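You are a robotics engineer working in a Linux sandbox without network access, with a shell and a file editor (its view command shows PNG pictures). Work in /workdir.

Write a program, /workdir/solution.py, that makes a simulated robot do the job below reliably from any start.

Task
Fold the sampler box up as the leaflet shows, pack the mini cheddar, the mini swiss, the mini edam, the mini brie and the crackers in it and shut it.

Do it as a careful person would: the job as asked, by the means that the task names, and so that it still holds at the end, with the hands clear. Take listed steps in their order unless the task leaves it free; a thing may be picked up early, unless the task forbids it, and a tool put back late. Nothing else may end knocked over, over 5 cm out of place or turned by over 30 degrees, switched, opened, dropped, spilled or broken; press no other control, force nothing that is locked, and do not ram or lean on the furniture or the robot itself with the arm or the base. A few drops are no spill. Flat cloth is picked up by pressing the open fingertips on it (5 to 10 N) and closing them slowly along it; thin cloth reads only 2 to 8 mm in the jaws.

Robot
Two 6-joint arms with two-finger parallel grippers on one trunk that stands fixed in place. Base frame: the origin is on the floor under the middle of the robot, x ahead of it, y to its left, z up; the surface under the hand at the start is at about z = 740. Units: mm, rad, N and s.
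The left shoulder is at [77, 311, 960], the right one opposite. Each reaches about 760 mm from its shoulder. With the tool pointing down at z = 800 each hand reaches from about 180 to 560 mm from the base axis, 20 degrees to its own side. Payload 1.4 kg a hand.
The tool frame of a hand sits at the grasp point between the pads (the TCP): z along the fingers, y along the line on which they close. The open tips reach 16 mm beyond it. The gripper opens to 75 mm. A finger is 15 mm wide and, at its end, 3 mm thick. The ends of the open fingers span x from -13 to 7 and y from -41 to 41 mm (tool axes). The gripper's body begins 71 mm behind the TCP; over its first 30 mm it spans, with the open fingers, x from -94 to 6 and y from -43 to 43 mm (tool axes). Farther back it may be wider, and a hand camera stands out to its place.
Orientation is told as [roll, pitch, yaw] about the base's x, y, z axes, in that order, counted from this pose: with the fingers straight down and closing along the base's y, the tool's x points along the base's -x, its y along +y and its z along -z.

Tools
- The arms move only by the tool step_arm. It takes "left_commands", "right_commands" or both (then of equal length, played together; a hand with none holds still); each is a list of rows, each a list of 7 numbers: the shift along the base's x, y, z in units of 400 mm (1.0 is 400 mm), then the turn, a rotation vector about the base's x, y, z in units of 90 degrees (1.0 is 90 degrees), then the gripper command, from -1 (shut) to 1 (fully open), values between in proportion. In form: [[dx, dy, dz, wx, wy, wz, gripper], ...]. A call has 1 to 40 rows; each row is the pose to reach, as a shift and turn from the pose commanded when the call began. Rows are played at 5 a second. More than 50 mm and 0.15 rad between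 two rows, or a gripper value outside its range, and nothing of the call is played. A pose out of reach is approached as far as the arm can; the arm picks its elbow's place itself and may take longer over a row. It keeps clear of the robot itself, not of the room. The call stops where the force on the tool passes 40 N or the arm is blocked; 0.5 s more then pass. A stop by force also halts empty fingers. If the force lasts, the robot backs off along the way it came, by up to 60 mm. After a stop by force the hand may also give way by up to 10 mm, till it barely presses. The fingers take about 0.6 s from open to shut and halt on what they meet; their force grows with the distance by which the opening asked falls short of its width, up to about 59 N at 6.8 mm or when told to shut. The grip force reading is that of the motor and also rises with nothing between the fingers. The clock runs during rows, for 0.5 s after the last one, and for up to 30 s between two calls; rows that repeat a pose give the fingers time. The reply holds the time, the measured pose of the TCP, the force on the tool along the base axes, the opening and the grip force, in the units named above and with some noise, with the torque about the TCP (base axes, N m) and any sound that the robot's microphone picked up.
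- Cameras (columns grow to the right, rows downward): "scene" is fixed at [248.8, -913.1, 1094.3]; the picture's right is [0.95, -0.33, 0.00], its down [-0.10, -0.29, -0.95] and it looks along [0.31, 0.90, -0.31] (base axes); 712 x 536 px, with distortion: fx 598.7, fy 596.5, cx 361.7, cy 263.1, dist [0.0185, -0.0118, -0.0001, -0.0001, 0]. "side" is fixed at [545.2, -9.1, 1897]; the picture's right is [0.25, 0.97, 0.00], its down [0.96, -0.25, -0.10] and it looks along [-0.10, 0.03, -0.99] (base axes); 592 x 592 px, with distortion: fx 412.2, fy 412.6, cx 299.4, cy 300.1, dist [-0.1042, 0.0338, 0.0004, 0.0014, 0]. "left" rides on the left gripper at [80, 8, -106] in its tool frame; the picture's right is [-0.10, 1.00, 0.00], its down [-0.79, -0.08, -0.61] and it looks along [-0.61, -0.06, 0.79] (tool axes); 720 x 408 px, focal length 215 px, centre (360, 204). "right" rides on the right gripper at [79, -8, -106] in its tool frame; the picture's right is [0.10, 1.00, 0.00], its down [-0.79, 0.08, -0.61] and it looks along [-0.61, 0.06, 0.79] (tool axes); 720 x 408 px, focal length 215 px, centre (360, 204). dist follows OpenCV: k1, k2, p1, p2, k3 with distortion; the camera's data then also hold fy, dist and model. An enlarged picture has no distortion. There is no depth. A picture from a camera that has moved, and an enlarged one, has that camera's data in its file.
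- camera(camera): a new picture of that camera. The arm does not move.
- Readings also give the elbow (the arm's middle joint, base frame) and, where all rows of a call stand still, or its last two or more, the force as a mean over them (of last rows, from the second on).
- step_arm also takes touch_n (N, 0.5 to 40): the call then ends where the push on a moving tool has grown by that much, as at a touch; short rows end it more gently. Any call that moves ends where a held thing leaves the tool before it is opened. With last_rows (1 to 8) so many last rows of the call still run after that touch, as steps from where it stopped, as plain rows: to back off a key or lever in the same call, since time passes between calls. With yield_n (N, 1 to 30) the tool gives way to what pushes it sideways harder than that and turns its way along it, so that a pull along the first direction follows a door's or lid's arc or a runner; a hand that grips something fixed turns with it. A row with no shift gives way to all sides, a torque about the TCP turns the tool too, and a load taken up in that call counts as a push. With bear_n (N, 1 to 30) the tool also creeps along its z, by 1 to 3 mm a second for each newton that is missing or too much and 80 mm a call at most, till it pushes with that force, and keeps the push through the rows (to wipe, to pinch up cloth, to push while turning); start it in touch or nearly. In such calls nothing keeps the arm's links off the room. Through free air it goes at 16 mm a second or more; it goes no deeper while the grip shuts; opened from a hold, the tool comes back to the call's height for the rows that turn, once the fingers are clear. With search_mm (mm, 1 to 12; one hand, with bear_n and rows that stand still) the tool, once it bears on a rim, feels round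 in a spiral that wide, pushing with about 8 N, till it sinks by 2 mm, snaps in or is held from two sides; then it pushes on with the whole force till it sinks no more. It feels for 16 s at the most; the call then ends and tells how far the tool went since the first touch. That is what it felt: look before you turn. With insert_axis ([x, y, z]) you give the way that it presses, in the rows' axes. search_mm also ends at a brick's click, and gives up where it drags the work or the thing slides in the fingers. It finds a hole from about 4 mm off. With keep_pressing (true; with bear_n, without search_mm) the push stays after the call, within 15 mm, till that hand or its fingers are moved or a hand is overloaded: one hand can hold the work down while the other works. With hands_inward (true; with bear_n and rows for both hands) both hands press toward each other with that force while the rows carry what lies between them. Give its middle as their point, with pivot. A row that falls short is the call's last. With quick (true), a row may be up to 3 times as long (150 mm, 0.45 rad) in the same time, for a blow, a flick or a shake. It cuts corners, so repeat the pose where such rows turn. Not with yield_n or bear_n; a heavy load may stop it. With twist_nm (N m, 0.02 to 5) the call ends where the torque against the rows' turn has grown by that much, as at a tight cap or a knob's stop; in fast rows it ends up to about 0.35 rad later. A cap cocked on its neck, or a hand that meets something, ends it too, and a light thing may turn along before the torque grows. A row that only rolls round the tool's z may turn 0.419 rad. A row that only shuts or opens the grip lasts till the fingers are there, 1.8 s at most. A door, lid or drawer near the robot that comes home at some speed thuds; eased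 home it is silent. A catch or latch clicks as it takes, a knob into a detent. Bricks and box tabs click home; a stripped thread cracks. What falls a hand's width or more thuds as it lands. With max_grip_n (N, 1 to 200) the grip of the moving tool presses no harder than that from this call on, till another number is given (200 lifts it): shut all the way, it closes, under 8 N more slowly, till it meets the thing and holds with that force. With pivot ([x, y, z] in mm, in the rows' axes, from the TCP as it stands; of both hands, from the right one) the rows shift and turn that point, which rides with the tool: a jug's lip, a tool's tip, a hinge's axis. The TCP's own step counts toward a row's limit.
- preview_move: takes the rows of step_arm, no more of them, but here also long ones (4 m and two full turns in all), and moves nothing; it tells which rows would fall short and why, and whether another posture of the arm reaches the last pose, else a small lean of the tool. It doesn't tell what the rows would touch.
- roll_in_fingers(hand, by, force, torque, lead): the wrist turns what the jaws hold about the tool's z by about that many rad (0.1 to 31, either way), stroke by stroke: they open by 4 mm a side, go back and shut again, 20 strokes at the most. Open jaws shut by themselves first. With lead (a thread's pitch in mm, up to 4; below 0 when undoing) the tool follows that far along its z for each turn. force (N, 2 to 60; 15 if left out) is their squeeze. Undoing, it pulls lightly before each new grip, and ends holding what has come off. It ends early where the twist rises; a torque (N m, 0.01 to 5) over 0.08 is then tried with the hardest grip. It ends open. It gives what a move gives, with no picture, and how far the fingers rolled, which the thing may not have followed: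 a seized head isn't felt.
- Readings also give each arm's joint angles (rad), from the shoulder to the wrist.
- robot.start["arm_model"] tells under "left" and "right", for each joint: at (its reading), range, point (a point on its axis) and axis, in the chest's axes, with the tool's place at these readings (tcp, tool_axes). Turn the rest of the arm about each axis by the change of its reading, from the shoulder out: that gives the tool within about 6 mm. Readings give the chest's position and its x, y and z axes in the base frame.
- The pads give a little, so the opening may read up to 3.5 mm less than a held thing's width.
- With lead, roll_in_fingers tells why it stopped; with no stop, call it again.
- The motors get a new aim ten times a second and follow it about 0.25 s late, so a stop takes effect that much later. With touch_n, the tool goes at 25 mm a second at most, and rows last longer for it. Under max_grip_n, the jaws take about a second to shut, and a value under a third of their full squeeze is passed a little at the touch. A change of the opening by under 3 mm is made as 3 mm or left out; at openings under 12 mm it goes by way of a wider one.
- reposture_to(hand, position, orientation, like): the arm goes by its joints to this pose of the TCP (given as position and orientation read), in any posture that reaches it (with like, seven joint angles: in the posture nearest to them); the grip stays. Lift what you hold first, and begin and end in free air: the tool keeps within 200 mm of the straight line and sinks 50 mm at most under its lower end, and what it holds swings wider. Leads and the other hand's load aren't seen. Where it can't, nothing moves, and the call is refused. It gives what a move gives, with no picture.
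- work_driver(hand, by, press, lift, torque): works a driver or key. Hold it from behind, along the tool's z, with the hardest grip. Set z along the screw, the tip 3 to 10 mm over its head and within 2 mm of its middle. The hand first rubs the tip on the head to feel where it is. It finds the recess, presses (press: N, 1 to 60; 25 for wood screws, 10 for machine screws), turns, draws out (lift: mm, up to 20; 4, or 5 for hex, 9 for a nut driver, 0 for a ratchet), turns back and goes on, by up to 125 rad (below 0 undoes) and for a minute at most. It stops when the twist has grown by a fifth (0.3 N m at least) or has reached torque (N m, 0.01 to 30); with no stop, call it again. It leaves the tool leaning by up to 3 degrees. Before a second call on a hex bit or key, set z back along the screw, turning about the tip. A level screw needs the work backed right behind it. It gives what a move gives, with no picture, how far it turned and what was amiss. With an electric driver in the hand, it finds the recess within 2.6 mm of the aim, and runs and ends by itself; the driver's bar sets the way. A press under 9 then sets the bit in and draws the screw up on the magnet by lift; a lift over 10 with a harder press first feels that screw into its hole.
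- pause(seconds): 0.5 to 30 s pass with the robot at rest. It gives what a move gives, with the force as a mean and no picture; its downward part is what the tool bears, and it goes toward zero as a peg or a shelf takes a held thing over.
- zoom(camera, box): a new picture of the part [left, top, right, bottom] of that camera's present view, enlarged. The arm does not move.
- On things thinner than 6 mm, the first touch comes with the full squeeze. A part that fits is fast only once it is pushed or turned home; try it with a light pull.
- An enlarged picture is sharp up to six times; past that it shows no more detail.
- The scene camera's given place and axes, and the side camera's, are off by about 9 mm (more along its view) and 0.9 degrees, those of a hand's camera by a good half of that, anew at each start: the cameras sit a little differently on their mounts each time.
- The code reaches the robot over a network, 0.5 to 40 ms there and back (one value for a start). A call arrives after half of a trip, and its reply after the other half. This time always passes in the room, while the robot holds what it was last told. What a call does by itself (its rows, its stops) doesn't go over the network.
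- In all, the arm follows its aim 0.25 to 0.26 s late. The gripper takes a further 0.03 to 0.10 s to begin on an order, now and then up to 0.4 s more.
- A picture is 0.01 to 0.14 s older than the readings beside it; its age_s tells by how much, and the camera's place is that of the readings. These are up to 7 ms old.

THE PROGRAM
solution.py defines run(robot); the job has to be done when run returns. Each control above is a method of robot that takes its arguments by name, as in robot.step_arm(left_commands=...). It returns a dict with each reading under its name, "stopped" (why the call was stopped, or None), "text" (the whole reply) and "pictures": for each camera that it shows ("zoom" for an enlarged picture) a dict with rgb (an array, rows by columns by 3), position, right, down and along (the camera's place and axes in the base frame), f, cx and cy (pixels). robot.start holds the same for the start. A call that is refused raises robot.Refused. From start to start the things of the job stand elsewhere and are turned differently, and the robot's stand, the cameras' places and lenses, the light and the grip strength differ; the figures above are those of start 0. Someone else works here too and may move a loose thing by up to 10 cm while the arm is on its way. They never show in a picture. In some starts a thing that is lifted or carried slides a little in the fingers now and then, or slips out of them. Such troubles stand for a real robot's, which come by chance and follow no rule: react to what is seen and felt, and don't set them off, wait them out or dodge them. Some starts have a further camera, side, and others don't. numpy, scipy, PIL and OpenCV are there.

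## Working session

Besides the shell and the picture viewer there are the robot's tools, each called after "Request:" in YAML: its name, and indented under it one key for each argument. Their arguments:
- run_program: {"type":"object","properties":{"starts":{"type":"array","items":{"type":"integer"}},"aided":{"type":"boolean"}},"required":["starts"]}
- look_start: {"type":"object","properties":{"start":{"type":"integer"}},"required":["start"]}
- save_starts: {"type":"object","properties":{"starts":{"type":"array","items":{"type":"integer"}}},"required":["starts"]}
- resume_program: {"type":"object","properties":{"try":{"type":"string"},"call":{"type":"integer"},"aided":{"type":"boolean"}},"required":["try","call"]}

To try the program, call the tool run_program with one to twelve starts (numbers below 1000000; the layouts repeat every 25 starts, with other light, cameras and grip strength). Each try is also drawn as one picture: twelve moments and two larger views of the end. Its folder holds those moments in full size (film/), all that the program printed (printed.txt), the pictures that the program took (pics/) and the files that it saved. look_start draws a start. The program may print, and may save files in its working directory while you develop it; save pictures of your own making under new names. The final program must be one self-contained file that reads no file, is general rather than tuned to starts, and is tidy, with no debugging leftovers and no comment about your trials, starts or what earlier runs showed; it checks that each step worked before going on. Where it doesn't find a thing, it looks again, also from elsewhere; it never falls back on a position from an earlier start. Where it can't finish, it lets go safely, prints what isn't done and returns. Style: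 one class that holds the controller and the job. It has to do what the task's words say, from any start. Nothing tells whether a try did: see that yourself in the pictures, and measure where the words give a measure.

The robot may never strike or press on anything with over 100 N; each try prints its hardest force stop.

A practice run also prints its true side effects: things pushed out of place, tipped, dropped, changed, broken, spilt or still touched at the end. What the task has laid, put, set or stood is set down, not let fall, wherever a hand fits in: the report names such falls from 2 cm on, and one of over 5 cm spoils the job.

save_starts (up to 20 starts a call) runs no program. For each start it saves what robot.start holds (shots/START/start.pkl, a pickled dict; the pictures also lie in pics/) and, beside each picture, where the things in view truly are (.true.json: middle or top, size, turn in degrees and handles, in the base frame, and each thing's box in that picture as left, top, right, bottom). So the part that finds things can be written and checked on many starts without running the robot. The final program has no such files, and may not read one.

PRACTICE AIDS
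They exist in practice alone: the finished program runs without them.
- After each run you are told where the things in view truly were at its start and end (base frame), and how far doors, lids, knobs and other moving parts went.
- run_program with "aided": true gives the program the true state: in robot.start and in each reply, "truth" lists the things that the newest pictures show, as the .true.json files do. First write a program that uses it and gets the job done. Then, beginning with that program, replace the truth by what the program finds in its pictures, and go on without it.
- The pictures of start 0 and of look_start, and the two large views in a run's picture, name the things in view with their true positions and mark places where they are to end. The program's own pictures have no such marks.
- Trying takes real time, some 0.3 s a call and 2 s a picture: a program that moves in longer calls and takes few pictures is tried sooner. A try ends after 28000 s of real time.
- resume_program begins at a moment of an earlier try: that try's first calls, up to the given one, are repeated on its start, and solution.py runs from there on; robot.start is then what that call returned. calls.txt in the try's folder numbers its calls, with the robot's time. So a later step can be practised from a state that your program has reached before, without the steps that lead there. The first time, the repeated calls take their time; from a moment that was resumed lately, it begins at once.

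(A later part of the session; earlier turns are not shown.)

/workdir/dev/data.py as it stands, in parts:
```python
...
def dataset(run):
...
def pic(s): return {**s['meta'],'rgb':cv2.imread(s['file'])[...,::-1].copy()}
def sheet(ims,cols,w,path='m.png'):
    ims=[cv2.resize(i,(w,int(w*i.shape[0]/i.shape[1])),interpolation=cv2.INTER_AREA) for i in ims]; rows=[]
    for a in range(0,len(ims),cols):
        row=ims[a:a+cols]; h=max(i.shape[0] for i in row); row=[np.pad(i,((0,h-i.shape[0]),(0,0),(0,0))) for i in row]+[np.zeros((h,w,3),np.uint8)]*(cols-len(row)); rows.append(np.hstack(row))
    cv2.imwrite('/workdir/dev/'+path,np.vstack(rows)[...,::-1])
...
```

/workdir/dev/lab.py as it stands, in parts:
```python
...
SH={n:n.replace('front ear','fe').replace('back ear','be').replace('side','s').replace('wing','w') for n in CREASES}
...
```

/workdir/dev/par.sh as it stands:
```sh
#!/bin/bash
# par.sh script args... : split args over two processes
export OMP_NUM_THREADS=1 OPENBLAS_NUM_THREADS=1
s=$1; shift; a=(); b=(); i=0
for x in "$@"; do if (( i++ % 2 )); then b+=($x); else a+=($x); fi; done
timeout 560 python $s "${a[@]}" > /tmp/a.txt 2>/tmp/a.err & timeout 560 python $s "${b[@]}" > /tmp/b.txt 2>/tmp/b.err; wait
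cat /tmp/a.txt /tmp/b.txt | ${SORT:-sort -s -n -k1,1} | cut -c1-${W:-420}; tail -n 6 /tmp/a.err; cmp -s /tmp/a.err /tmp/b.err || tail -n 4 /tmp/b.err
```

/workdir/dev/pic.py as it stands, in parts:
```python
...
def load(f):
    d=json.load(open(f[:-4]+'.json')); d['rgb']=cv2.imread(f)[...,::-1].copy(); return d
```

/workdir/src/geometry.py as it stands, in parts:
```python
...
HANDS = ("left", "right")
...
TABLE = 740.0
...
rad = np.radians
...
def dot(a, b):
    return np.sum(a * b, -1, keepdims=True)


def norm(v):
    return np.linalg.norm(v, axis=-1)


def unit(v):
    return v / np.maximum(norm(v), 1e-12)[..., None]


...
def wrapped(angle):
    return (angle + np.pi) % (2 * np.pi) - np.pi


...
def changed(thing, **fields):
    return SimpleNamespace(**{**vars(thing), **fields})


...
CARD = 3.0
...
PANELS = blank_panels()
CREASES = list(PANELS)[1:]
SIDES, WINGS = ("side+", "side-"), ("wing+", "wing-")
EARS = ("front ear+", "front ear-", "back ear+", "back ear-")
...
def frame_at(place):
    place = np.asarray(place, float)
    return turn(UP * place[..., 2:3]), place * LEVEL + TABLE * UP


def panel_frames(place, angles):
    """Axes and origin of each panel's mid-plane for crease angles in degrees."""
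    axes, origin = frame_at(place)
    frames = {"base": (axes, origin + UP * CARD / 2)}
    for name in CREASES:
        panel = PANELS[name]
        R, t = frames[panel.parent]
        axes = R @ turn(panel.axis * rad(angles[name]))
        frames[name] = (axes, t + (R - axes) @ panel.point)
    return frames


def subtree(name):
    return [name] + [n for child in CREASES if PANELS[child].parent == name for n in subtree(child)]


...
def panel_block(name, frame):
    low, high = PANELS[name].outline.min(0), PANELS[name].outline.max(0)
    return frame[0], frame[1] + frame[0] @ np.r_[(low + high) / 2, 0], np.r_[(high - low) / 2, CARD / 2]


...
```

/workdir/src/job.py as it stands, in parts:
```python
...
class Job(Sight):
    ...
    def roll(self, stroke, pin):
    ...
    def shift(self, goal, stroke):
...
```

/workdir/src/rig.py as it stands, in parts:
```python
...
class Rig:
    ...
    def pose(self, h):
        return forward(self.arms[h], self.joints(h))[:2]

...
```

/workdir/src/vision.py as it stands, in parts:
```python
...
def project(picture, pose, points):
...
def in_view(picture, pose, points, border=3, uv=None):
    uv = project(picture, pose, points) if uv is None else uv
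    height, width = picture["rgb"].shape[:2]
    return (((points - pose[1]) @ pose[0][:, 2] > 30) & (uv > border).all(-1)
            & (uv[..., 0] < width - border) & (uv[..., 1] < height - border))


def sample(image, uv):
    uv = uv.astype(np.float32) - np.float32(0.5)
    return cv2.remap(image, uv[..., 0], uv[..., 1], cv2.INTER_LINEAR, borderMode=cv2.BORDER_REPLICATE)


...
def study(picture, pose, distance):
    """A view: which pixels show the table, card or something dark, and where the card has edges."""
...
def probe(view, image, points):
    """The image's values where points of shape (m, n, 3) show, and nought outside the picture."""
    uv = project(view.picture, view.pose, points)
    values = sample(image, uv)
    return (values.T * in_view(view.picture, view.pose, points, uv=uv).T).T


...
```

View /workdir/dev/m.png

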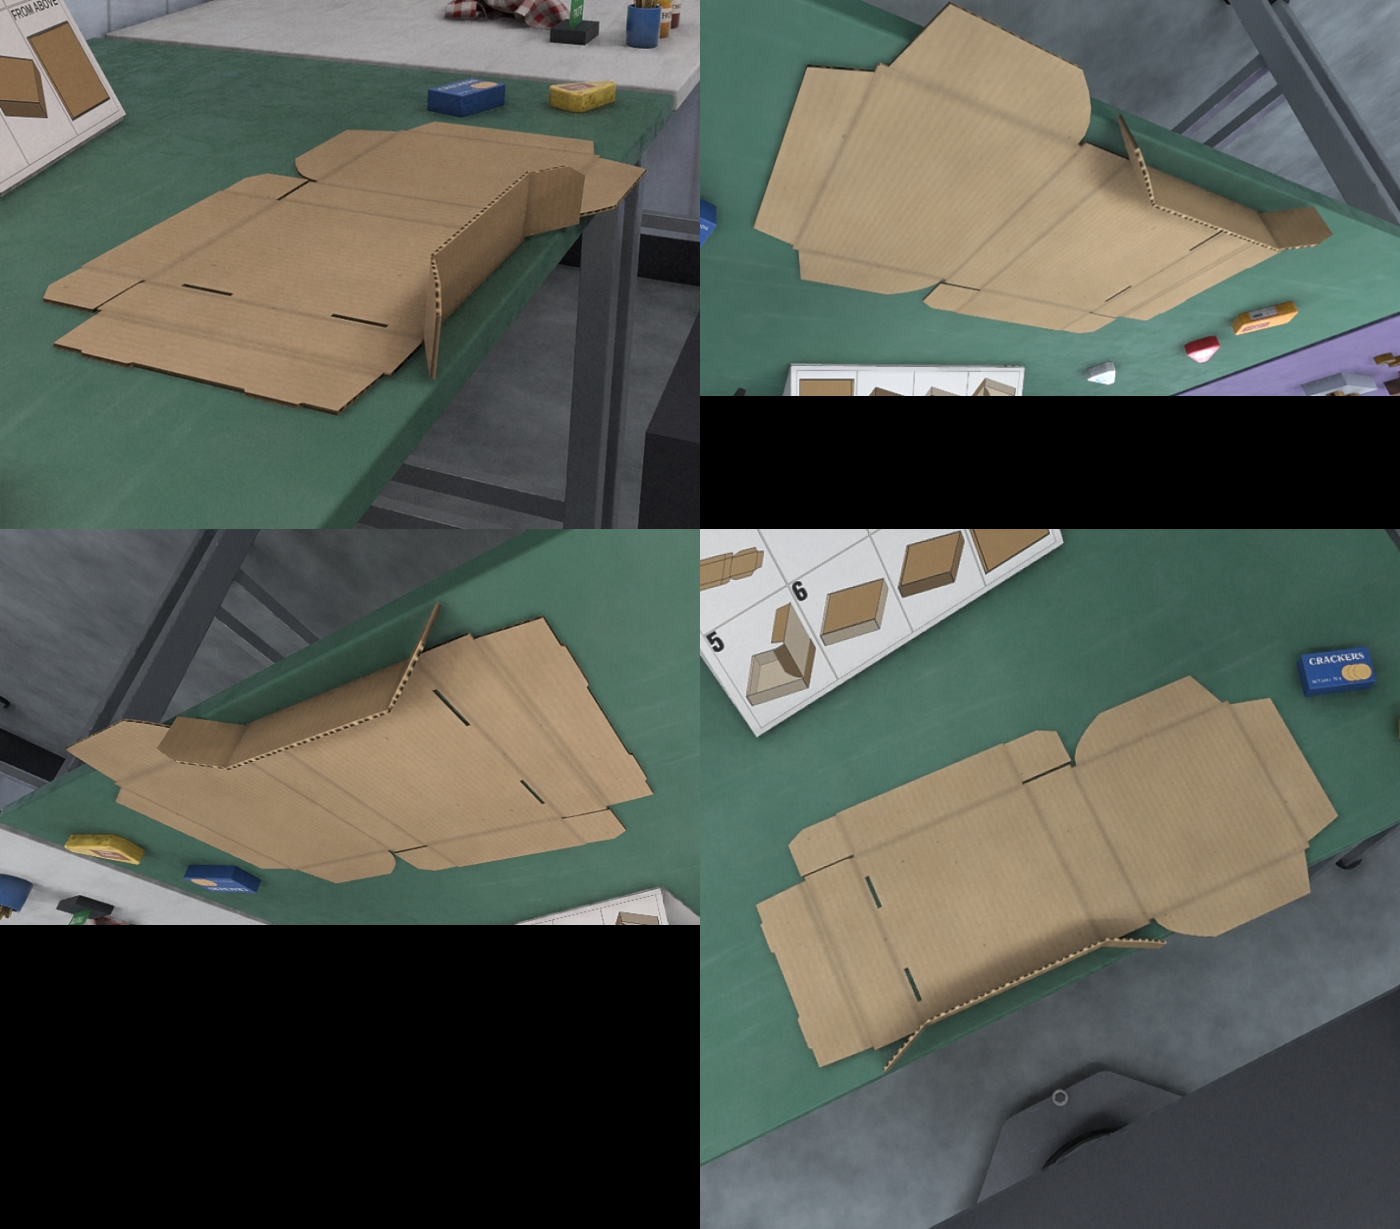

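```bash
cd /workdir; python - <<'EOF'
s=open('src/vision.py').read()
s+='''

# ------------------------------------------------------------------ following the box
# A state is (x, y, yaw, crease angles) in mm and degrees. The wall's top is too narrow to be seen by itself,
# so the inner wall's entry stands for the sum of the two.


def panel_marks(name, step=7.0):
    """Points on a panel's rims, the rims' directions, and points that fill the panel."""
    outline, rims = PANELS[name].outline, []
    for a, b in zip(outline, np.roll(outline, -1, 0)):
        along, count = unit(b - a), int(norm(b - a) / step + 0.5)
        for i in range(count):
            p = a + (b - a) * (i + 0.5) / count
            beyond = (float(p[0] + 0.6 * along[1]), float(p[1] - 0.6 * along[0]))
            creased = any(cv2.pointPolygonTest(other.outline, beyond, False) > 0 for other in PANELS.values())
            rims += [[*p, z * CARD / 2, *along, 0] for z in ((-1,) if creased else (-1, 1))]
    grid = product(*(np.linspace(a + 2.5, b - 2.5, int((b - a) ** 0.5 / 1.5) + 1) for a, b in zip(outline.min(0), outline.max(0))))
    faces = [[x, y, 0] for x, y in grid if cv2.pointPolygonTest(outline, (float(x), float(y)), True) > 2]
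    return [np.array(part, np.float32) for part in (*np.hsplit(np.array(rims), 2), faces)]


MARKS = {name: panel_marks(name) for name in PANELS}
BOUNDS = np.array([[panel.outline.min(0) + 1, panel.outline.max(0) - 1] for panel in PANELS.values()])
ENTRIES = {name: i for i, name in enumerate(["x", "y", "yaw", *(name for name in CREASES if name != "top")])}


def state_of(place, angles):
    return np.r_[place[:2], np.degrees(place[2]), [angles[name] + angles["top"] * (name == "inner") for name in list(ENTRIES)[3:]]]


def meaning(state):
    """The place and the crease angles of a state, or of several."""
    angles = {name: state[..., i] for name, i in list(ENTRIES.items())[3:]}
    top = np.interp(angles["inner"], [0, 22, 60, 130, 180], [0, 3, 50, 58, 80])
    return state[..., :3] * [1, 1, rad(1)], {**angles, "top": top, "inner": angles["inner"] - top}


def box_score(views, states, names, blur, stride=1):
    """For each state, how well the named panels keep off the table's colour and, with a blur, their rims meet edges."""
    place, angles = meaning(states)
    frames = {name: (R.astype(np.float32), t[:, None].astype(np.float32))
              for name, (R, t) in panel_frames(place, {name: a[:, None] for name, a in angles.items()}).items()}
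    rims, directions, faces = (np.concatenate([MARKS[name][part][::step] @ frames[name][0].transpose(0, 2, 1) + (part != 1) * frames[name][1]
                                               for name in names], 1) for part, step in enumerate((stride, stride, 1)))
    score = sum(probe(view, 0.2 * view.card - 0.7 * view.table, faces).sum(1) for view in views)
    axes, origins = (np.stack(part, 1) for part in zip(*frames.values()))
    local = (rims[:, None] - origins) @ axes if blur else None
    for view in views if blur else ():
        eye = (view.pose[1].astype(np.float32) - origins) @ axes
        share = local[..., 2] / (local[..., 2] - eye[..., 2] + 1e-6)
        hidden = (share > 6e-4) & (share < 1)
        for i in (0, 1):
            spot = local[..., i] + share * (eye[..., i] - local[..., i])
            hidden &= (spot > BOUNDS[:, 0, i, None]) & (spot < BOUNDS[:, 1, i, None])
        score += stride * (rim_match(view, view.edges[blur], rims, directions) * ~hidden.any(1)).sum(1)
    return score


def rim_match(view, edges, points, directions):
    """How well an edge in the picture follows each piece of a rim."""
    uv = project(view.picture, view.pose, points)
    along = project(view.picture, view.pose, points + directions) - uv
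    length = norm(along) + 1e-6
    (tx, ty), (xx, xy, yy, known) = np.moveaxis(along, -1, 0) / length, np.moveaxis(sample(edges, uv), -1, 0)
    across = ty * ty * xx - 2 * tx * ty * xy + tx * tx * yy
    weight = np.minimum(length * norm(points - view.pose[1]) / view.picture["f"], 1) * in_view(view.picture, view.pose, points, uv=uv)
    return weight * (1.3 * across - 0.3 * (xx + yy) - 0.15 * known)


def scan(views, state, choices, names, blur, stride=1, pull=0.0):
    """The best state among all combinations of the choices ({entry: values}); pull is the cost of a change."""
    states = np.tile(state, (np.prod([len(values) for values in choices.values()]), 1))
    states[:, [ENTRIES[name] for name in choices]] = list(product(*choices.values()))
    states = np.vstack([state, states])
    return states[(box_score(views, states, names, blur, stride) - pull * np.sqrt(np.abs(states - state).sum(1))).argmax()]


def around(state, count, **steps):
    return {name: state[ENTRIES[name]] + step * np.arange(-count, count + 1) for name, step in steps.items()}


def find_box(views, state):
    """The state with the box's place searched for, far and then near."""
    for blur, count, step in ((0, 3, 24), (0, 3, 12), (0, 3, 6), (3.0, 2, 3), (3.0, 1, 1.5)):
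        state = scan(views, state, around(state, count, x=step, y=step, yaw=step / 4), PANELS, blur, 5, 1.0)
    return state


def aim(view, state, reach):
    """Shift the picture of a camera whose aim is a little off so that it fits the box."""
    def shifted(shift):
        return changed(view, picture={**view.picture, "cx": view.picture["cx"] + shift[0], "cy": view.picture["cy"] + shift[1]})

    for blur, step in ((3.0, reach / 2), (0.8, reach / 6)):
        shifts = view.picture["f"] * step * np.array(list(product(range(-2, 3), repeat=2)))
        view.picture = max(map(shifted, shifts), key=lambda other: box_score([other], state[None], PANELS, blur, 3)[0]).picture


def track_box(views, state):
    """The box's state, from a guess; the views with loose aim are corrected on the way."""
    state = find_box(views, state)
    wide = {"front": (0, 102, 5), "inner": (0, 186, 7.5), "back": (0, 102, 5), "lid": (-6, 98, 4), **dict.fromkeys(EARS, (-60, 126, 3))}
    for group in ([side] for side in SIDES), [("front", "inner"), ("back", "lid")], ([name] for name in (*EARS, *WINGS, "flap")):
        for names in group:
            choices = {name: np.arange(*wide.get(name, (0, 126, 3))) for name in names}
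            state = scan(views, state, choices, names, 3.0, 3 if len(names) > 1 else 1, 1.0)
    for blur, step in ((3.0, 1.5), (0.8, 0.8), (0.8, 0.4)):
        for view in views if step > 1 else ():
            if view.loose:
                aim(view, state, rad(0.6))
        for name, lever in (("x", 1), ("y", 1), ("yaw", 4)):
            state = scan(views, state, around(state, 3, **{name: step / lever}), PANELS, blur, 3)
        for name in list(ENTRIES)[3:]:
            lever = {"back": 4, "lid": 3}.get(name, 0.7)
            state = scan(views, state, around(state, 3, **{name: step / lever}), subtree(name), blur, 3 if lever > 1 else 1, 0.1)
    return state
'''
open('src/vision.py','w').write(s)
s=open('src/geometry.py').read()
s=s.replace("frames[name] = (axes, t + (R - axes) @ panel.point)","frames[name] = (axes, t + (R - axes) @ panel.point)")
open('src/geometry.py','w').write(s)
EOF
cd dev; cat > tk.py <<'EOF'
"""Run the tracker over a recorded run, each time from the program's own prediction of what changed."""
from data import *
def views_of(r,cams=None):
    out=[]
    for s in r['shots']:
        if s['zoom'] and (cams is None or s['cam'] in cams):
            v=study(pic(s),s['pose'],norm(s['pose'][1]-frame_at(r['place'])[1])); v.loose=s['cam'] in HANDS; v.shot=s; out.append(v)
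    return out
if __name__=='__main__':
  cams=os.environ.get('CAMS'); cams=cams and cams.split(',')
  for run in sys.argv[1:]:
    R=[r for r in dataset('/workdir/runs/'+run) if r['kind']=='observe']; last=dict.fromkeys(CREASES,0.); seen=dict(last); res=[]; E=[]; T=[]; PE=[]
    for r in R:
        guess={n:(r['angles'][n] if abs(r['angles'][n]-seen[n])>.01 else last[n]) for n in CREASES}; seen=r['seen']
        t=time.process_time(); vs=views_of(r,cams); st=track_box(vs,state_of(r['place'],guess)); T.append(time.process_time()-t)
        place,last=meaning(st); box,a,_=r['truth']; n=r['shots'][0]['n']; res.append((n,st,[v.picture['cx']-v.shot['meta']['cx'] for v in vs]))
        a=dict(a)
        if 'inner' in a and 'top' in seen: a['inner']=a['inner']+seen['top']
        a.pop('top',None); err={k:st[ENTRIES[k]]-v for k,v in a.items()}; E+=[(k,e) for k,e in err.items() if abs(a[k])>3]
        pe=np.r_[place[:2]-box[:2],np.degrees(wrapped(place[2]-box[2]))]; PE.append(pe)
        bad={k:f'{a[k]:.0f}>{a[k]+e:.0f}' for k,e in err.items() if abs(e)>5}
        stale={k:f'{seen[k]:.0f}>{last[k]:.0f}' for k in CREASES if k not in a and k not in('top','inner') and abs(seen[k]-last[k])>7}
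        if bad or np.abs(pe).max()>2.5 or (stale and os.environ.get('ST')): print(run[4:],n,pe if np.abs(pe).max()>2.5 else '',*[f'{SH[k]} {v}' for k,v in bad.items()],'| stale:' if os.environ.get('ST') else '',*[f'{SH[k]} {v}' for k,v in stale.items() if os.environ.get('ST')])
    pickle.dump(res,open(f'/tmp/tk_{run}.pkl','wb')); e=np.array([e for k,e in E]); PE=np.array(PE)
    print(run[4:],'n',len(R),'cpu %.1f'%np.mean(T),'angle med %.1f p90 %.1f'%(np.median(abs(e)),np.percentile(abs(e),90)),'place mean',PE.mean(0),'sd',PE.std(0),flush=True)
EOF
time SORT=cat ./par.sh tk.py 090_start24 090_start0 090_start1 090_start17
```

```text
start24 778  flap 0>89 w+ 0>78 lid 0>79 w- 0>62 
start24 816  flap 0>86 w+ 0>75 lid 0>86 
start24 852  inner 12>1 flap 0>87 front -0>5 w+ 0>75 lid 0>86 
start24 892  flap 0>87 w+ 0>75 lid 0>86 
start24 946  inner 26>15 fe+ 89>84 flap 0>86 w+ 0>74 lid 0>78 
start24 998  w+ 0>74 lid 0>82 
start24 1068 [  0.7 -16.8  -0.4] fe+ 89>7 flap 0>32 front 52>43 w+ 0>77 fe- 87>81 lid 0>78 
start24 1158 [  0.  -15.   -0.1] flap 0>67 fe+ 90>68 front 90>79 inner 179>80 w+ 0>77 lid -0>78 fe- 90>69 
start24 1182 [ 0.  -8.2  0.3] flap 0>25 fe+ 90>76 front 90>79 inner 179>80 w+ 0>77 lid 0>78 fe- 90>80 
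start24 1226 [ 0.5 -8.6  0.2] flap 0>75 fe+ 90>75 inner 179>74 w+ 0>79 lid 0>78 fe- 90>76 
start24 1270  flap 0>81 fe+ 90>81 inner 179>69 w+ 0>77 lid 0>78 fe- 90>81 
start24 1330  flap 0>82 fe+ 90>81 inner 179>69 w+ 0>79 lid 0>79 fe- 90>82 
start24 1372 [ 0.1 -2.7 -0.4] flap 0>82 fe+ 90>81 inner 179>69 w+ 21>79 lid 0>79 fe- 90>82 
start24 1432  fe+ 90>83 flap 0>84 w+ 88>79 inner 179>68 fe- 90>83 lid 0>79 
start24 1476  fe+ 90>83 flap 14>75 inner 179>68 w+ 88>81 fe- 90>83 lid 0>86 
start24 1516  fe+ 90>82 flap 28>75 inner 179>70 w+ 88>81 fe- 90>83 lid 0>86 
start24 1566  flap 55>74 fe+ 90>82 inner 179>69 w+ 88>81 fe- 90>82 lid 0>86 
start24 1612  flap 55>70 fe+ 90>82 w+ 88>78 inner 179>188 lid -1>90 fe- 90>84 
start24 1674  fe+ 90>81 inner 179>188 lid -1>-6 fe- 90>81 
start24 1694  flap 55>74 fe+ 90>81 w+ 88>78 inner 179>190 lid -2>86 fe- 90>82 
start24 1756  fe+ 90>83 inner 179>186 lid -1>6 fe- 90>83 
start24 1812  fe+ 90>81 inner 179>186 fe- 90>82 
start24 n 35 cpu 0.9 angle med 4.2 p90 36.8 place mean [ 0.1 -2.4 -0. ] sd [0.6 3.8 0.3]
start1 n 13 cpu 0.8 angle med 0.4 p90 1.1 place mean [-0.1 -1.1  0. ] sd [0.6 0.4 0.2]
start0 61  lid 0>-6 
start0 105  lid -0>-6 
start0 173  lid -0>-6 
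start0 215  lid -0>-6 
start0 249  lid -0>-6 
start0 289  lid 0>-6 
start0 335  lid 0>-6 
start0 415  lid -0>-6 
start0 455  lid 0>-6 
start0 535  lid 0>-6 
start0 551  lid 0>-6 
start0 567  lid 0>-6 
start0 583  lid 0>-6 
start0 599  lid 0>-6 
start0 n 14 cpu 0.9 angle med 0.9 p90 1.5 place mean [-0.2 -0.6 -0.3] sd [0.6 1.  0.3]
start17 165 [11.9  0.2  2.5] fe- 0>-12 s- 61>49 
start17 211 [8.8 1.9 1.6] w- 0>-6 s- 61>52 
start17 253 [4.8 1.5 1. ] s- 61>54 
start17 299  flap 0>6 
start17 n 6 cpu 0.9 angle med 7.3 p90 11.3 place mean [4.5 0.7 0.8] sd [4.6 0.8 1. ]
real	0m44.333s
user	1m1.855s
sys	0m0.848s
```

```bash
cd /workdir; python - <<'EOF'
s=open('src/vision.py').read()
s=s[:s.index('def panel_marks(')]+'''def panel_marks(name, step=7.0):
    """Points on a panel's rims, the rims' directions, points that fill the panel, and the area that each of those stands for."""
    outline, rims = PANELS[name].outline, []
    for a, b in zip(outline, np.roll(outline, -1, 0)):
        along, count = unit(b - a), int(norm(b - a) / step + 0.5)
        for i in range(count):
            p = a + (b - a) * (i + 0.5) / count
            beyond = (float(p[0] + 0.6 * along[1]), float(p[1] - 0.6 * along[0]))
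            creased = any(cv2.pointPolygonTest(other.outline, beyond, False) > 0 for other in PANELS.values())
            rims += [[*p, z * CARD / 2, *along, 0] for z in ((-1,) if creased else (-1, 1))]
    spacing, low, size = 4.5 + 0.04 * np.ptp(outline, axis=0).min(), outline.min(0), np.ptp(outline, axis=0)
    spots = low + size * (np.arange(size.prod() // spacing ** 2)[:, None] * [0.7549, 0.5698] % 1)
    faces = [[x, y, 0] for x, y in spots if cv2.pointPolygonTest(outline, (x, y), False) > 0]
    return SimpleNamespace(rims=np.array(rims, np.float32), faces=np.array(faces, np.float32), area=spacing ** 2)


MARKS = {name: panel_marks(name) for name in PANELS}
BOUNDS = np.array([[panel.outline.min(0) + 1, panel.outline.max(0) - 1] for panel in PANELS.values()])
ENTRIES = ["x", "y", "yaw", *(name for name in CREASES if name != "top")]
RANGES = {**dict.fromkeys(EARS, (-60, 126, 3)), **dict.fromkeys((*SIDES, *WINGS, "flap"), (0, 126, 3)),
          "front": (0, 100, 5), "inner": (0, 181, 7.5), "back": (0, 96, 4.5), "lid": (-4, 96, 4)}


def state_of(place, angles):
    return np.r_[place[:2], np.degrees(place[2]), [angles[name] + angles["top"] * (name == "inner") for name in ENTRIES[3:]]]


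def meaning(state):
    """The place and the crease angles of a state, or of several."""
    angles = dict(zip(ENTRIES[3:], state.T[3:]))
    top = np.interp(angles["inner"], [0, 22, 60, 130, 180], [0, 3, 50, 58, 80])
    return state[..., :3] * [1, 1, rad(1)], {**angles, "top": top, "inner": angles["inner"] - top}


def frames_of(states):
    place, angles = meaning(states)
    frames = panel_frames(place, {name: a[:, None] for name, a in angles.items()})
    return {name: (R.astype(np.float32), t[:, None].astype(np.float32)) for name, (R, t) in frames.items()}


def outline_of(name, frame):
    return frame[1] + np.pad(PANELS[name].outline, ((0, 0), (0, 1))) @ frame[0].T


def silhouette(view, frames):
    """The pixels that the panels cover."""
    mask = np.zeros(view.card.shape, np.uint8)
    for name, frame in frames.items():
        cv2.fillPoly(mask, [np.clip(project(view.picture, view.pose, outline_of(name, frame)), -9000, 9000).astype(np.int32)], 1)
    return mask


def cover_score(views, images, frames, names, stride=1):
    """For each state, the sum of the views' images over what the named panels cover."""
    score = 0
    for name in names:
        (R, t), marks = frames[name], MARKS[name]
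        points = marks.faces[::stride] @ R.transpose(0, 2, 1) + t
        for view, image in zip(views, images):
            facing = np.abs(dot(unit(points.mean(1) - view.pose[1]), R[..., 2]))[:, 0]
            score = score + probe(view, image, points).sum(1) * (facing + 0.05) * marks.area * stride / 60
    return score


def rim_score(views, blur, frames, names, stride=1):
    """For each state, how well edges in the pictures follow those rims of the named panels that no panel hides."""
    points, directions = (np.concatenate([MARKS[name].rims[::stride, i:i + 3] @ frames[name][0].transpose(0, 2, 1) + (i == 0) * frames[name][1]
                                          for name in names], 1) for i in (0, 3))
    axes, origins = (np.stack(part, 1) for part in zip(*frames.values()))
    local, score = (points[:, None] - origins) @ axes, 0
    for view in views:
        eye = (view.pose[1].astype(np.float32) - origins) @ axes
        share = local[..., 2] / (local[..., 2] - eye[..., 2] + 1e-6)
        hidden = (share > 6e-4) & (share < 1)
        for i in (0, 1):
            spot = local[..., i] + share * (eye[..., i] - local[..., i])
            hidden &= (spot > BOUNDS[:, 0, i, None]) & (spot < BOUNDS[:, 1, i, None])
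        score = score + stride * (rim_match(view, view.edges[blur], points, directions) * ~hidden.any(1)).sum(1)
    return score


def rim_match(view, edges, points, directions):
    """How well an edge in the picture follows each piece of a rim."""
    uv = project(view.picture, view.pose, points)
    along = project(view.picture, view.pose, points + directions) - uv
    length = norm(along) + 1e-6
    (tx, ty), (xx, xy, yy, known) = np.moveaxis(along, -1, 0) / length, np.moveaxis(sample(edges, uv), -1, 0)
    across = ty * ty * xx - 2 * tx * ty * xy + tx * tx * yy
    weight = np.minimum(length * norm(points - view.pose[1]) / view.picture["f"], 1) * in_view(view.picture, view.pose, points, uv=uv)
    return weight * (1.3 * across - 0.3 * (xx + yy) - 0.1 * known)


def scan(state, choices, rate, pull=0.0):
    """The best state among all combinations of the choices ({entry: values}); pull is the cost of a change."""
    states = np.tile(state, (1 + np.prod([len(values) for values in choices.values()]), 1))
    states[1:, [ENTRIES.index(name) for name in choices]] = list(product(*choices.values()))
    return states[(rate(frames_of(states)) - pull * np.sqrt(np.abs(states - state).sum(1))).argmax()]


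def around(state, count, **steps):
    choices = {name: state[ENTRIES.index(name)] + step * np.arange(-count, count + 1) for name, step in steps.items()}
    return {name: np.clip(values, RANGES[name][0] - 1, RANGES[name][1]) if name in RANGES else values for name, values in choices.items()}


def find_place(views, state, steps):
    """The state with the box's place searched for, in the steps from far to near."""
    images = [view.card - view.table for view in views]
    for step in steps:
        rate = partial(cover_score, views, images, stride=8) if step > 5 else partial(rim_score, views, 3.0 if step > 1 else 0.8, stride=5)
        state = scan(state, around(state, 2, x=step, y=step, yaw=step / 4), partial(rate, names=PANELS), 0.1)
    return state


def find_angles(views, state, names):
    """The state with the named creases, the first of which carries the others, searched for over their whole range."""
    others = {name: frame for name, frame in panel_frames(*meaning(state)).items() if name not in subtree(names[0])}
    images = [view.card * (1.3 - silhouette(view, others)) - 0.3 - 0.7 * view.table for view in views]
    stride = 2 * len(names) - 1

    def rate(frames):
        return cover_score(views, images, frames, names, stride) + rim_score(views, 3.0, frames, names, stride)

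    return scan(state, {name: np.arange(*RANGES[name]) for name in names}, rate, 1.0)


def correct_aim(view, state, reach=rad(0.6)):
    """Shift the picture of a camera whose aim is a little off so that it fits the box."""
    def shifted(shift):
        return changed(view, picture={**view.picture, "cx": view.picture["cx"] + shift[0], "cy": view.picture["cy"] + shift[1]})

    frames = frames_of(state[None])
    for blur, step in ((3.0, reach / 2), (0.8, reach / 6)):
        shifts = view.picture["f"] * step * np.array(list(product(range(-2, 3), repeat=2)))
        view.picture = max(map(shifted, shifts), key=lambda other: rim_score([other], blur, frames, PANELS, 3)[0]).picture


def track_box(views, state):
    """The box's state, from a guess; the views with loose aim are corrected on the way."""
    for steps in ((30, 15, 8, 4, 2), (4, 2)):
        state = find_place(views, state, steps)
        for names in (*zip(SIDES), ("front", "inner"), ("back", "lid"), *zip((*EARS, *WINGS, "flap"))):
            state = find_angles(views, state, names)
    for view in views:
        if view.loose:
            correct_aim(view, state)
    for blur, step in ((3.0, 1.2), (0.8, 0.5)):
        state = find_place(views, state, [step])
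        for name in ENTRIES[3:]:
            lever = {"back": 4, "lid": 3}.get(name, 0.7)
            rate = partial(rim_score, views, blur, names=subtree(name), stride=3 if lever > 1 else 1)
            state = scan(state, around(state, 3, **{name: step / lever}), rate, 0.1)
    return state
'''
open('src/vision.py','w').write(s)
EOF
cd dev; sed -i 's/st\[ENTRIES\[k\]\]/st[ENTRIES.index(k)]/' tk.py; time SORT=cat ./par.sh tk.py 090_start24 090_start0 090_start1 090_start17
```

```text
start24 852  inner 12>7 
start24 892  inner 21>6 front -0>7 
start24 946  inner 26>19 
start24 1158  fe+ 90>79 fe- 90>80 
start24 1182  fe+ 90>79 fe- 90>82 
start24 1226  fe+ 90>79 fe- 90>81 
start24 1270  fe+ 90>77 fe- 90>82 
start24 1330  fe+ 90>77 fe- 90>82 
start24 1372  fe+ 90>77 fe- 90>82 
start24 1432  fe+ 90>77 fe- 90>83 
start24 1476  fe+ 90>80 flap 14>-1 fe- 90>81 
start24 1516  fe+ 90>80 flap 28>21 fe- 90>83 
start24 1566  fe+ 90>80 fe- 90>83 
start24 1612  fe+ 90>76 lid -1>8 fe- 90>83 
start24 1674  fe+ 90>75 
start24 1694  fe+ 90>76 
start24 1756  flap 55>12 fe+ 90>76 w+ 88>76 lid -1>16 fe- 90>82 
start24 1812  fe+ 90>76 fe- 90>100 
start24 n 35 cpu 1.1 angle med 1.2 p90 10.6 place mean [ 0.1 -1.  -0.1] sd [0.5 0.8 0.3]
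start1 n 13 cpu 1.1 angle med 0.5 p90 1.4 place mean [ 0.1 -0.9 -0.1] sd [0.5 0.7 0.3]
start0 61  flap 0>19 w+ 0>8 
start0 173  flap 0>17 w- 0>8 w+ -0>7 
start0 535  w- 0>5 
start0 583  w- 0>5 
start0 n 14 cpu 1.1 angle med 0.6 p90 1.3 place mean [-0.3 -0.  -0.3] sd [0.6 1.1 0.3]
start17 n 6 cpu 1.1 angle med 3.7 p90 4.3 place mean [-0.3 -0.   0.2] sd [0.7 0.5 0.1]
real	0m51.924s
user	1m13.155s
sys	0m0.653s
```

```bash
cd /workdir/dev; cat > ov.py <<'EOF'
"""ov.py run:call:panel ... -> crops round a panel in each view, with the tracker's (magenta) and the true (cyan) outline."""
from tk import *
ims=[]; W=int(os.environ.get('W',330))
for spec in sys.argv[1:]:
    run,n,name,*span=spec.split(':'); n=int(n); name={v:k for k,v in SH.items()}.get(name,name); span=float(span[0]) if span else 110
    r=next(r for r in dataset('/workdir/runs/'+run) if r['kind']=='observe' and r['shots'][0]['n']==n)
    st=next(x for x in pickle.load(open(f'/tmp/tk_{run}.pkl','rb')) if x[0]==n)[1]; place,a=meaning(st)
    for s in r['shots'][:4]:
        p=pic(s); c=project(p,s['pose'],panel_block(name,panel_frames(place,a)[name])[1]); h=span*p['f']/norm(s['pose'][1]-frame_at(place)[1]); k=W/(2*h)
        M=np.array([[k,0,k*(h-c[0]+.5)-.5],[0,k,k*(.75*h-c[1]+.5)-.5]]); im=cv2.warpAffine(p['rgb'],M,(W,int(W*.75)),flags=cv2.INTER_CUBIC)
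        for pl,an,col in ((r['truth'][0],r['seen'],(0,255,255)),(place,a,(255,0,255))):
            for m in subtree(name) if not os.environ.get('NO') else ():
                uv=(project(p,s['pose'],outline_of(m,panel_frames(pl,an)[m]))-c+[h,.75*h])*k-.5
                cv2.polylines(im,[np.round(uv*16).astype(np.int32)],True,col,1,cv2.LINE_AA,4)
        ims.append(im)
sheet(ims,4,W)
EOF
python ov.py 090_start0:61:flap 090_start24:1476:flap 090_start24:892:front 090_start24:1756:lid:170
```

```text
(no output)
```

View /workdir/dev/m.png

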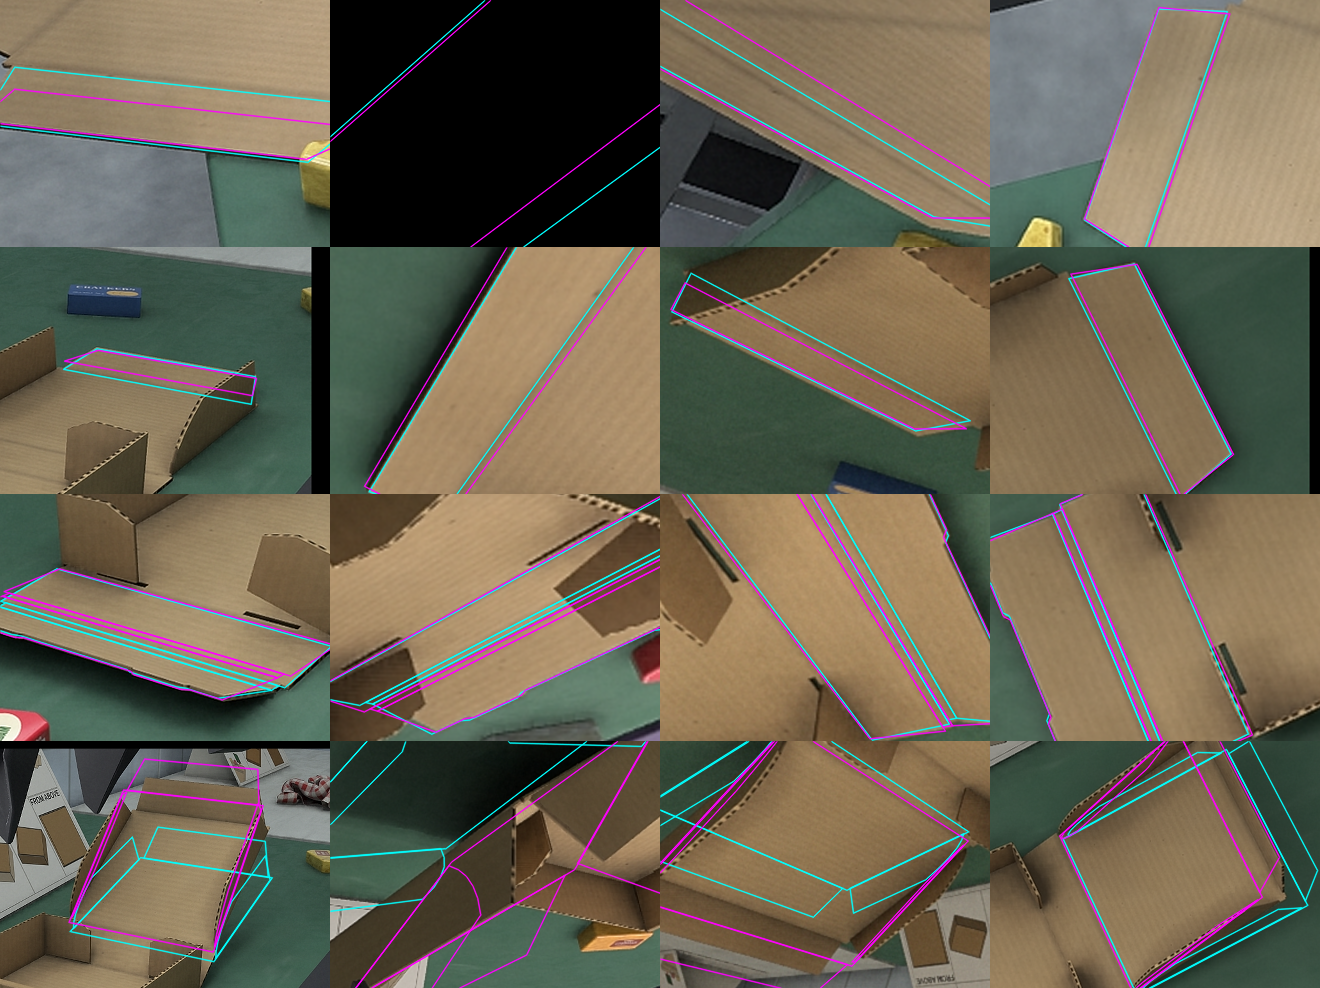

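```bash
cd /workdir; python - <<'EOF'
s=open('src/vision.py').read()
s=s[:s.index('def scan(')]+'''def scan(state, choices, rate, pull=0.0):
    """The best state among all combinations of the choices ({entry: values}); pull is the cost of a change."""
    states = np.tile(state, (1 + np.prod([len(values) for values in choices.values()]), 1))
    states[1:, [ENTRIES.index(name) for name in choices]] = list(product(*choices.values()))
    frames = frames_of(states)
    sunk = sum(np.maximum(TABLE - 2 - outline_of(name, frame)[..., 2].min(-1), 0) for name, frame in frames.items() if name not in EARS)
    bent = np.minimum(np.abs(states[:, 3:]), 2).sum(1)
    return states[(rate(frames) - pull * np.sqrt(np.abs(states - state)).sum(1) - 5 * sunk - 2 * bent).argmax()]


def around(state, count, **steps):
    choices = {name: state[ENTRIES.index(name)] + step * np.arange(-count, count + 1) for name, step in steps.items()}
    return {name: np.unique(values.clip(*RANGES[name][:2])) if name in RANGES else values for name, values in choices.items()}


def find_place(views, state, steps):
    """The state with the box's place searched for, in the steps from far to near."""
    images = [view.card - view.table for view in views]
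    for step in steps:
        rate = partial(cover_score, views, images, stride=8) if step > 5 else partial(rim_score, views, 3.0 if step > 1 else 0.8, stride=5)
        state = scan(state, around(state, 2, x=step, y=step, yaw=step / 4), partial(rate, names=PANELS), 0.1)
    return state


def find_angles(views, state, names):
    """The state with the named creases, the first of which carries the others, searched for over their whole range."""
    moving, stride = subtree(names[0]), 2 * len(names) - 1
    others = {name: frame for name, frame in panel_frames(*meaning(state)).items() if name not in moving}
    images = [view.card * (1.3 - silhouette(view, others)) - 0.3 - 0.7 * view.table for view in views]

    def rate(frames):
        return cover_score(views, images, frames, moving, stride) + rim_score(views, 3.0, frames, moving, stride)

    return scan(state, {name: np.arange(*RANGES[name]) for name in names}, rate, 1.0)


def correct_aim(view, state, reach=rad(0.6)):
    """Shift the picture of a camera whose aim is a little off so that it fits the box."""
    def shifted(shift):
        return changed(view, picture={**view.picture, "cx": view.picture["cx"] + shift[0], "cy": view.picture["cy"] + shift[1]})

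    frames = frames_of(state[None])
    for blur, step in ((3.0, reach / 2), (0.8, reach / 6)):
        shifts = view.picture["f"] * step * np.array(list(product(range(-2, 3), repeat=2)))
        view.picture = max(map(shifted, shifts), key=lambda other: rim_score([other], blur, frames, PANELS, 3)[0]).picture


def track_box(views, state):
    """The box's state, from a guess; the views with loose aim are corrected on the way."""
    for steps in ((30, 15, 8, 4, 2), (4, 2)):
        state = find_place(views, state, steps)
        for names in (*zip(SIDES), ("front", "inner"), ("back", "lid"), *zip((*EARS, *WINGS, "flap"))):
            state = find_angles(views, state, names)
    for blur, step in ((3.0, 2.0), (0.8, 0.8)):
        for view in views:
            if view.loose:
                correct_aim(view, state, rad(0.3 * step))
        state = find_place(views, state, [0.6 * step])
        for levers in ({"front": 1, "inner": 0.5}, {"back": 1.5, "lid": 1.2}, *({name: 0.8} for name in (*SIDES, *EARS, *WINGS, "flap"))):
            rate = partial(rim_score, views, blur, names=subtree(next(iter(levers))), stride=2 * len(levers) - 1)
            state = scan(state, around(state, 5, **{name: step / lever for name, lever in levers.items()}), rate, 0.2)
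    return state
'''
s=s.replace('''    return frame[1] + np.pad(PANELS[name].outline, ((0, 0), (0, 1))) @ frame[0].T''','''    return frame[1] + np.pad(PANELS[name].outline, ((0, 0), (0, 1))) @ np.swapaxes(frame[0], -1, -2)''')
open('src/vision.py','w').write(s)
EOF
cd dev; python - <<'EOF'
s=open('tk.py').read()
s=s.replace("a.pop('top',None);","a.pop('top',None); [a.pop(e,None) for e in EARS[:2] if seen['front']>85];")
open('tk.py','w').write(s)
EOF
time ST=1 SORT=cat ./par.sh tk.py 090_start24 090_start0 090_start1 090_start17 090_start5 090_start11 090_start16 | grep -v "stale: *$" ; grep -h "|" /tmp/a.txt /tmp/b.txt | grep "stale: *$" | sed 's/| stale: *//'
```

```text
start24 1158  | stale: fe+ 90>80 fe- 90>80
start24 1182  | stale: fe+ 90>80 fe- 90>82
start24 1226  | stale: fe+ 90>78 fe- 90>82
start24 1270  | stale: fe+ 90>77 fe- 90>82
start24 1330  | stale: fe+ 90>76 fe- 90>82
start24 1372  | stale: fe+ 90>78
start24 1432  | stale: fe+ 90>78 fe- 90>81
start24 1476  | stale: fe+ 90>78 fe- 90>81
start24 1516  | stale: fe+ 90>77
start24 1566  | stale: fe+ 90>78 fe- 90>82
start24 1612  | stale: fe+ 90>77 fe- 90>82
start24 1674  | stale: back 16>32 fe+ 90>76 fe- 90>81
start24 1694  | stale: back 16>29 fe+ 90>75 fe- 90>102
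start24 1756  | stale: back 16>34 fe+ 90>77 fe- 90>101
start24 1812  | stale: back 16>36 fe+ 90>78 fe- 90>101
start24 n 35 cpu 1.4 angle med 0.7 p90 1.7 place mean [ 0.  -1.3 -0. ] sd [0.5 0.7 0.2]
start1 n 13 cpu 1.5 angle med 0.2 p90 1.1 place mean [ 0.2 -0.9 -0. ] sd [0.5 0.5 0.2]
start5 1528  | stale: fe+ 90>81 fe- 90>80
start5 1588  | stale: fe+ 90>81 fe- 90>80
start5 1632  | stale: fe+ 90>82 fe- 90>80
start5 1676  | stale: fe+ 90>81 fe- 90>81
start5 1742  | stale: fe+ 90>81 fe- 90>81
start5 1826  | stale: fe+ 90>80 fe- 90>80
start5 1876  | stale: fe+ 90>82 fe- 90>80
start5 1908  | stale: fe+ 90>82 fe- 90>80
start5 1944  | stale: fe+ 90>81 fe- 90>80
start5 2002  | stale: fe+ 90>81 fe- 90>80
start5 2044  | stale: fe+ 90>80 fe- 90>80
start5 2094  | stale: fe+ 90>80 fe- 90>79
start5 2148  | stale: fe+ 90>81 fe- 90>81
start5 2208  | stale: back 13>30 fe+ 90>81 fe- 90>80
start5 2266  | stale: back 13>32 fe+ 90>80 fe- 90>80
start5 2326  | stale: back 13>37 fe+ 90>80 fe- 90>80 w- 98>114
start5 2346  w+ 89>74 | stale: back 13>34 fe+ 90>81 fe- 90>80
start5 2378  | stale: back 13>34 fe+ 90>81 fe- 90>80
start5 n 45 cpu 1.5 angle med 0.6 p90 1.8 place mean [-0.3 -0.2  0.1] sd [0.5 0.6 0.3]
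start16 n 9 cpu 1.5 angle med 0.5 p90 1.6 place mean [-0.5 -1.4  0.1] sd [0.5 0.4 0.2]
start0 n 14 cpu 1.5 angle med 0.4 p90 1.4 place mean [-0.3 -0.4 -0.3] sd [0.5 0.7 0.4]
start17 n 6 cpu 1.4 angle med 3.8 p90 3.8 place mean [0.3 0.3 0.1] sd [0.4 0.4 0.1]
start11 1461  | stale: fe+ 90>79 fe- 90>81
start11 1489  | stale: fe+ 90>79 fe- 90>78
start11 1519  | stale: fe+ 90>78 fe- 90>78
start11 1563  | stale: fe+ 90>79 fe- 90>81
start11 1627  | stale: fe+ 90>79 fe- 90>78
start11 1661  | stale: fe+ 90>80 fe- 90>80
start11 1703  | stale: fe+ 90>77 fe- 90>77
start11 1759  | stale: fe+ 90>78 fe- 90>80
start11 1803  | stale: fe+ 90>78 fe- 90>79
start11 1867  | stale: fe+ 90>78 fe- 90>79
start11 1923  | stale: fe+ 90>78 fe- 90>78
start11 1979  | stale: fe+ 90>78 fe- 90>78
start11 2043  | stale: fe+ 90>78 fe- 90>78
start11 2101  | stale: back 10>26 fe+ 90>78 fe- 90>78
start11 2141  | stale: fe+ 90>78
start11 2205  | stale: fe+ 90>76
start11 2210  | stale: fe+ 90>77
start11 n 45 cpu 1.5 angle med 0.7 p90 1.9 place mean [ 0.8 -0.6 -0.5] sd [0.7 0.7 0.3]
start11 1391 [ 2.5 -0.3 -0.8] 
real	2m33.104s
user	4m6.366s
sys	0m1.164s
```

```bash
cd /workdir; cd dev; mkdir -p /tmp/keep; cp /tmp/tk_*.pkl /tmp/keep/; time CAMS=scene,left,right SORT=cat ./par.sh tk.py 090_start24 090_start0 090_start17 090_start5 090_start11 090_start16; cp /tmp/keep/* /tmp/
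```

```text
start24 852 [ 1.  -2.7  0.1] 
start24 946  inner 26>17 
start24 1330 [ 0.  -2.7  0. ] 
start24 1372 [ 1.  -2.7 -0.3] 
start24 1476 [ 0.5 -2.7  0.1] 
start24 1674 [ 1.5 -3.2 -0.3] inner 179>171 
start24 1694  inner 179>166 
start24 1812  inner 179>173 
start24 n 35 cpu 1.2 angle med 0.8 p90 2.2 place mean [ 0.3 -1.3 -0.1] sd [0.7 1.  0.2]
start17 n 6 cpu 1.3 angle med 4.3 p90 4.3 place mean [0.5 0.1 0.1] sd [0.7 1.1 0.1]
start11 823 [ 1.5 -2.9 -0.1] 
start11 1271 [ 3.5 -2.5 -0.2] 
start11 1391 [ 4.5 -4.5 -0.9] 
start11 1461 [ 2.8 -3.5 -0.7] 
start11 1519 [ 1.5 -3.5 -0.6] 
start11 1563 [ 3.1 -2.5 -0.6] 
start11 1661 [ 2.  -2.7 -0.9] 
start11 1703 [ 1.  -2.5 -0.3] 
start11 2101  inner 179>138 
start11 2141  inner 179>148 
start11 2205  inner 179>148 w+ 88>71 
start11 2210  inner 179>148 
start11 n 45 cpu 1.6 angle med 0.6 p90 2.7 place mean [ 1.2 -1.2 -0.5] sd [1.  1.2 0.3]
start0 61 [-4.  -1.3 -0.2] 
start0 289  inner -0>181 
start0 335  inner -0>181 
start0 415  inner -0>181 
start0 567  inner 0>181 
start0 n 14 cpu 1.3 angle med 0.8 p90 1.8 place mean [-0.4 -0.  -0.4] sd [1.3 1.3 0.3]
start5 964  fe+ 87>-1 be+ 97>0 
start5 992  fe+ 87>-1 be+ 97>0 
start5 1032  fe+ 87>-1 
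start5 1076  fe+ 87>-2 
start5 1114  fe+ 86>-1 
start5 1280  inner 65>4 
start5 1346 [ 0.5 -3.2  0.2] inner 72>0 
start5 1528 [-0.2 -2.5 -0.2] 
start5 1632 [-0.  -2.5 -0.5] 
start5 1676 [-2.  -2.5  0.1] 
start5 2208  inner 179>174 
start5 n 45 cpu 1.4 angle med 0.9 p90 4.2 place mean [-0.1 -0.3  0. ] sd [0.7 1.2 0.3]
start16 105 [-0.5 -4.   0.2] 
start16 149 [-0.8 -3.5  0.2] 
start16 217 [-1.5 -2.8  0.5] 
start16 247 [ 0.  -3.7  0.1] 
start16 303 [-0.5 -4.  -0.2] 
start16 359 [-2.  -3.5  0. ] 
start16 n 9 cpu 1.6 angle med 0.6 p90 1.4 place mean [-0.8 -3.   0.1] sd [0.7 1.  0.2]
real	2m12.526s
user	3m38.299s
sys	0m1.235s
```

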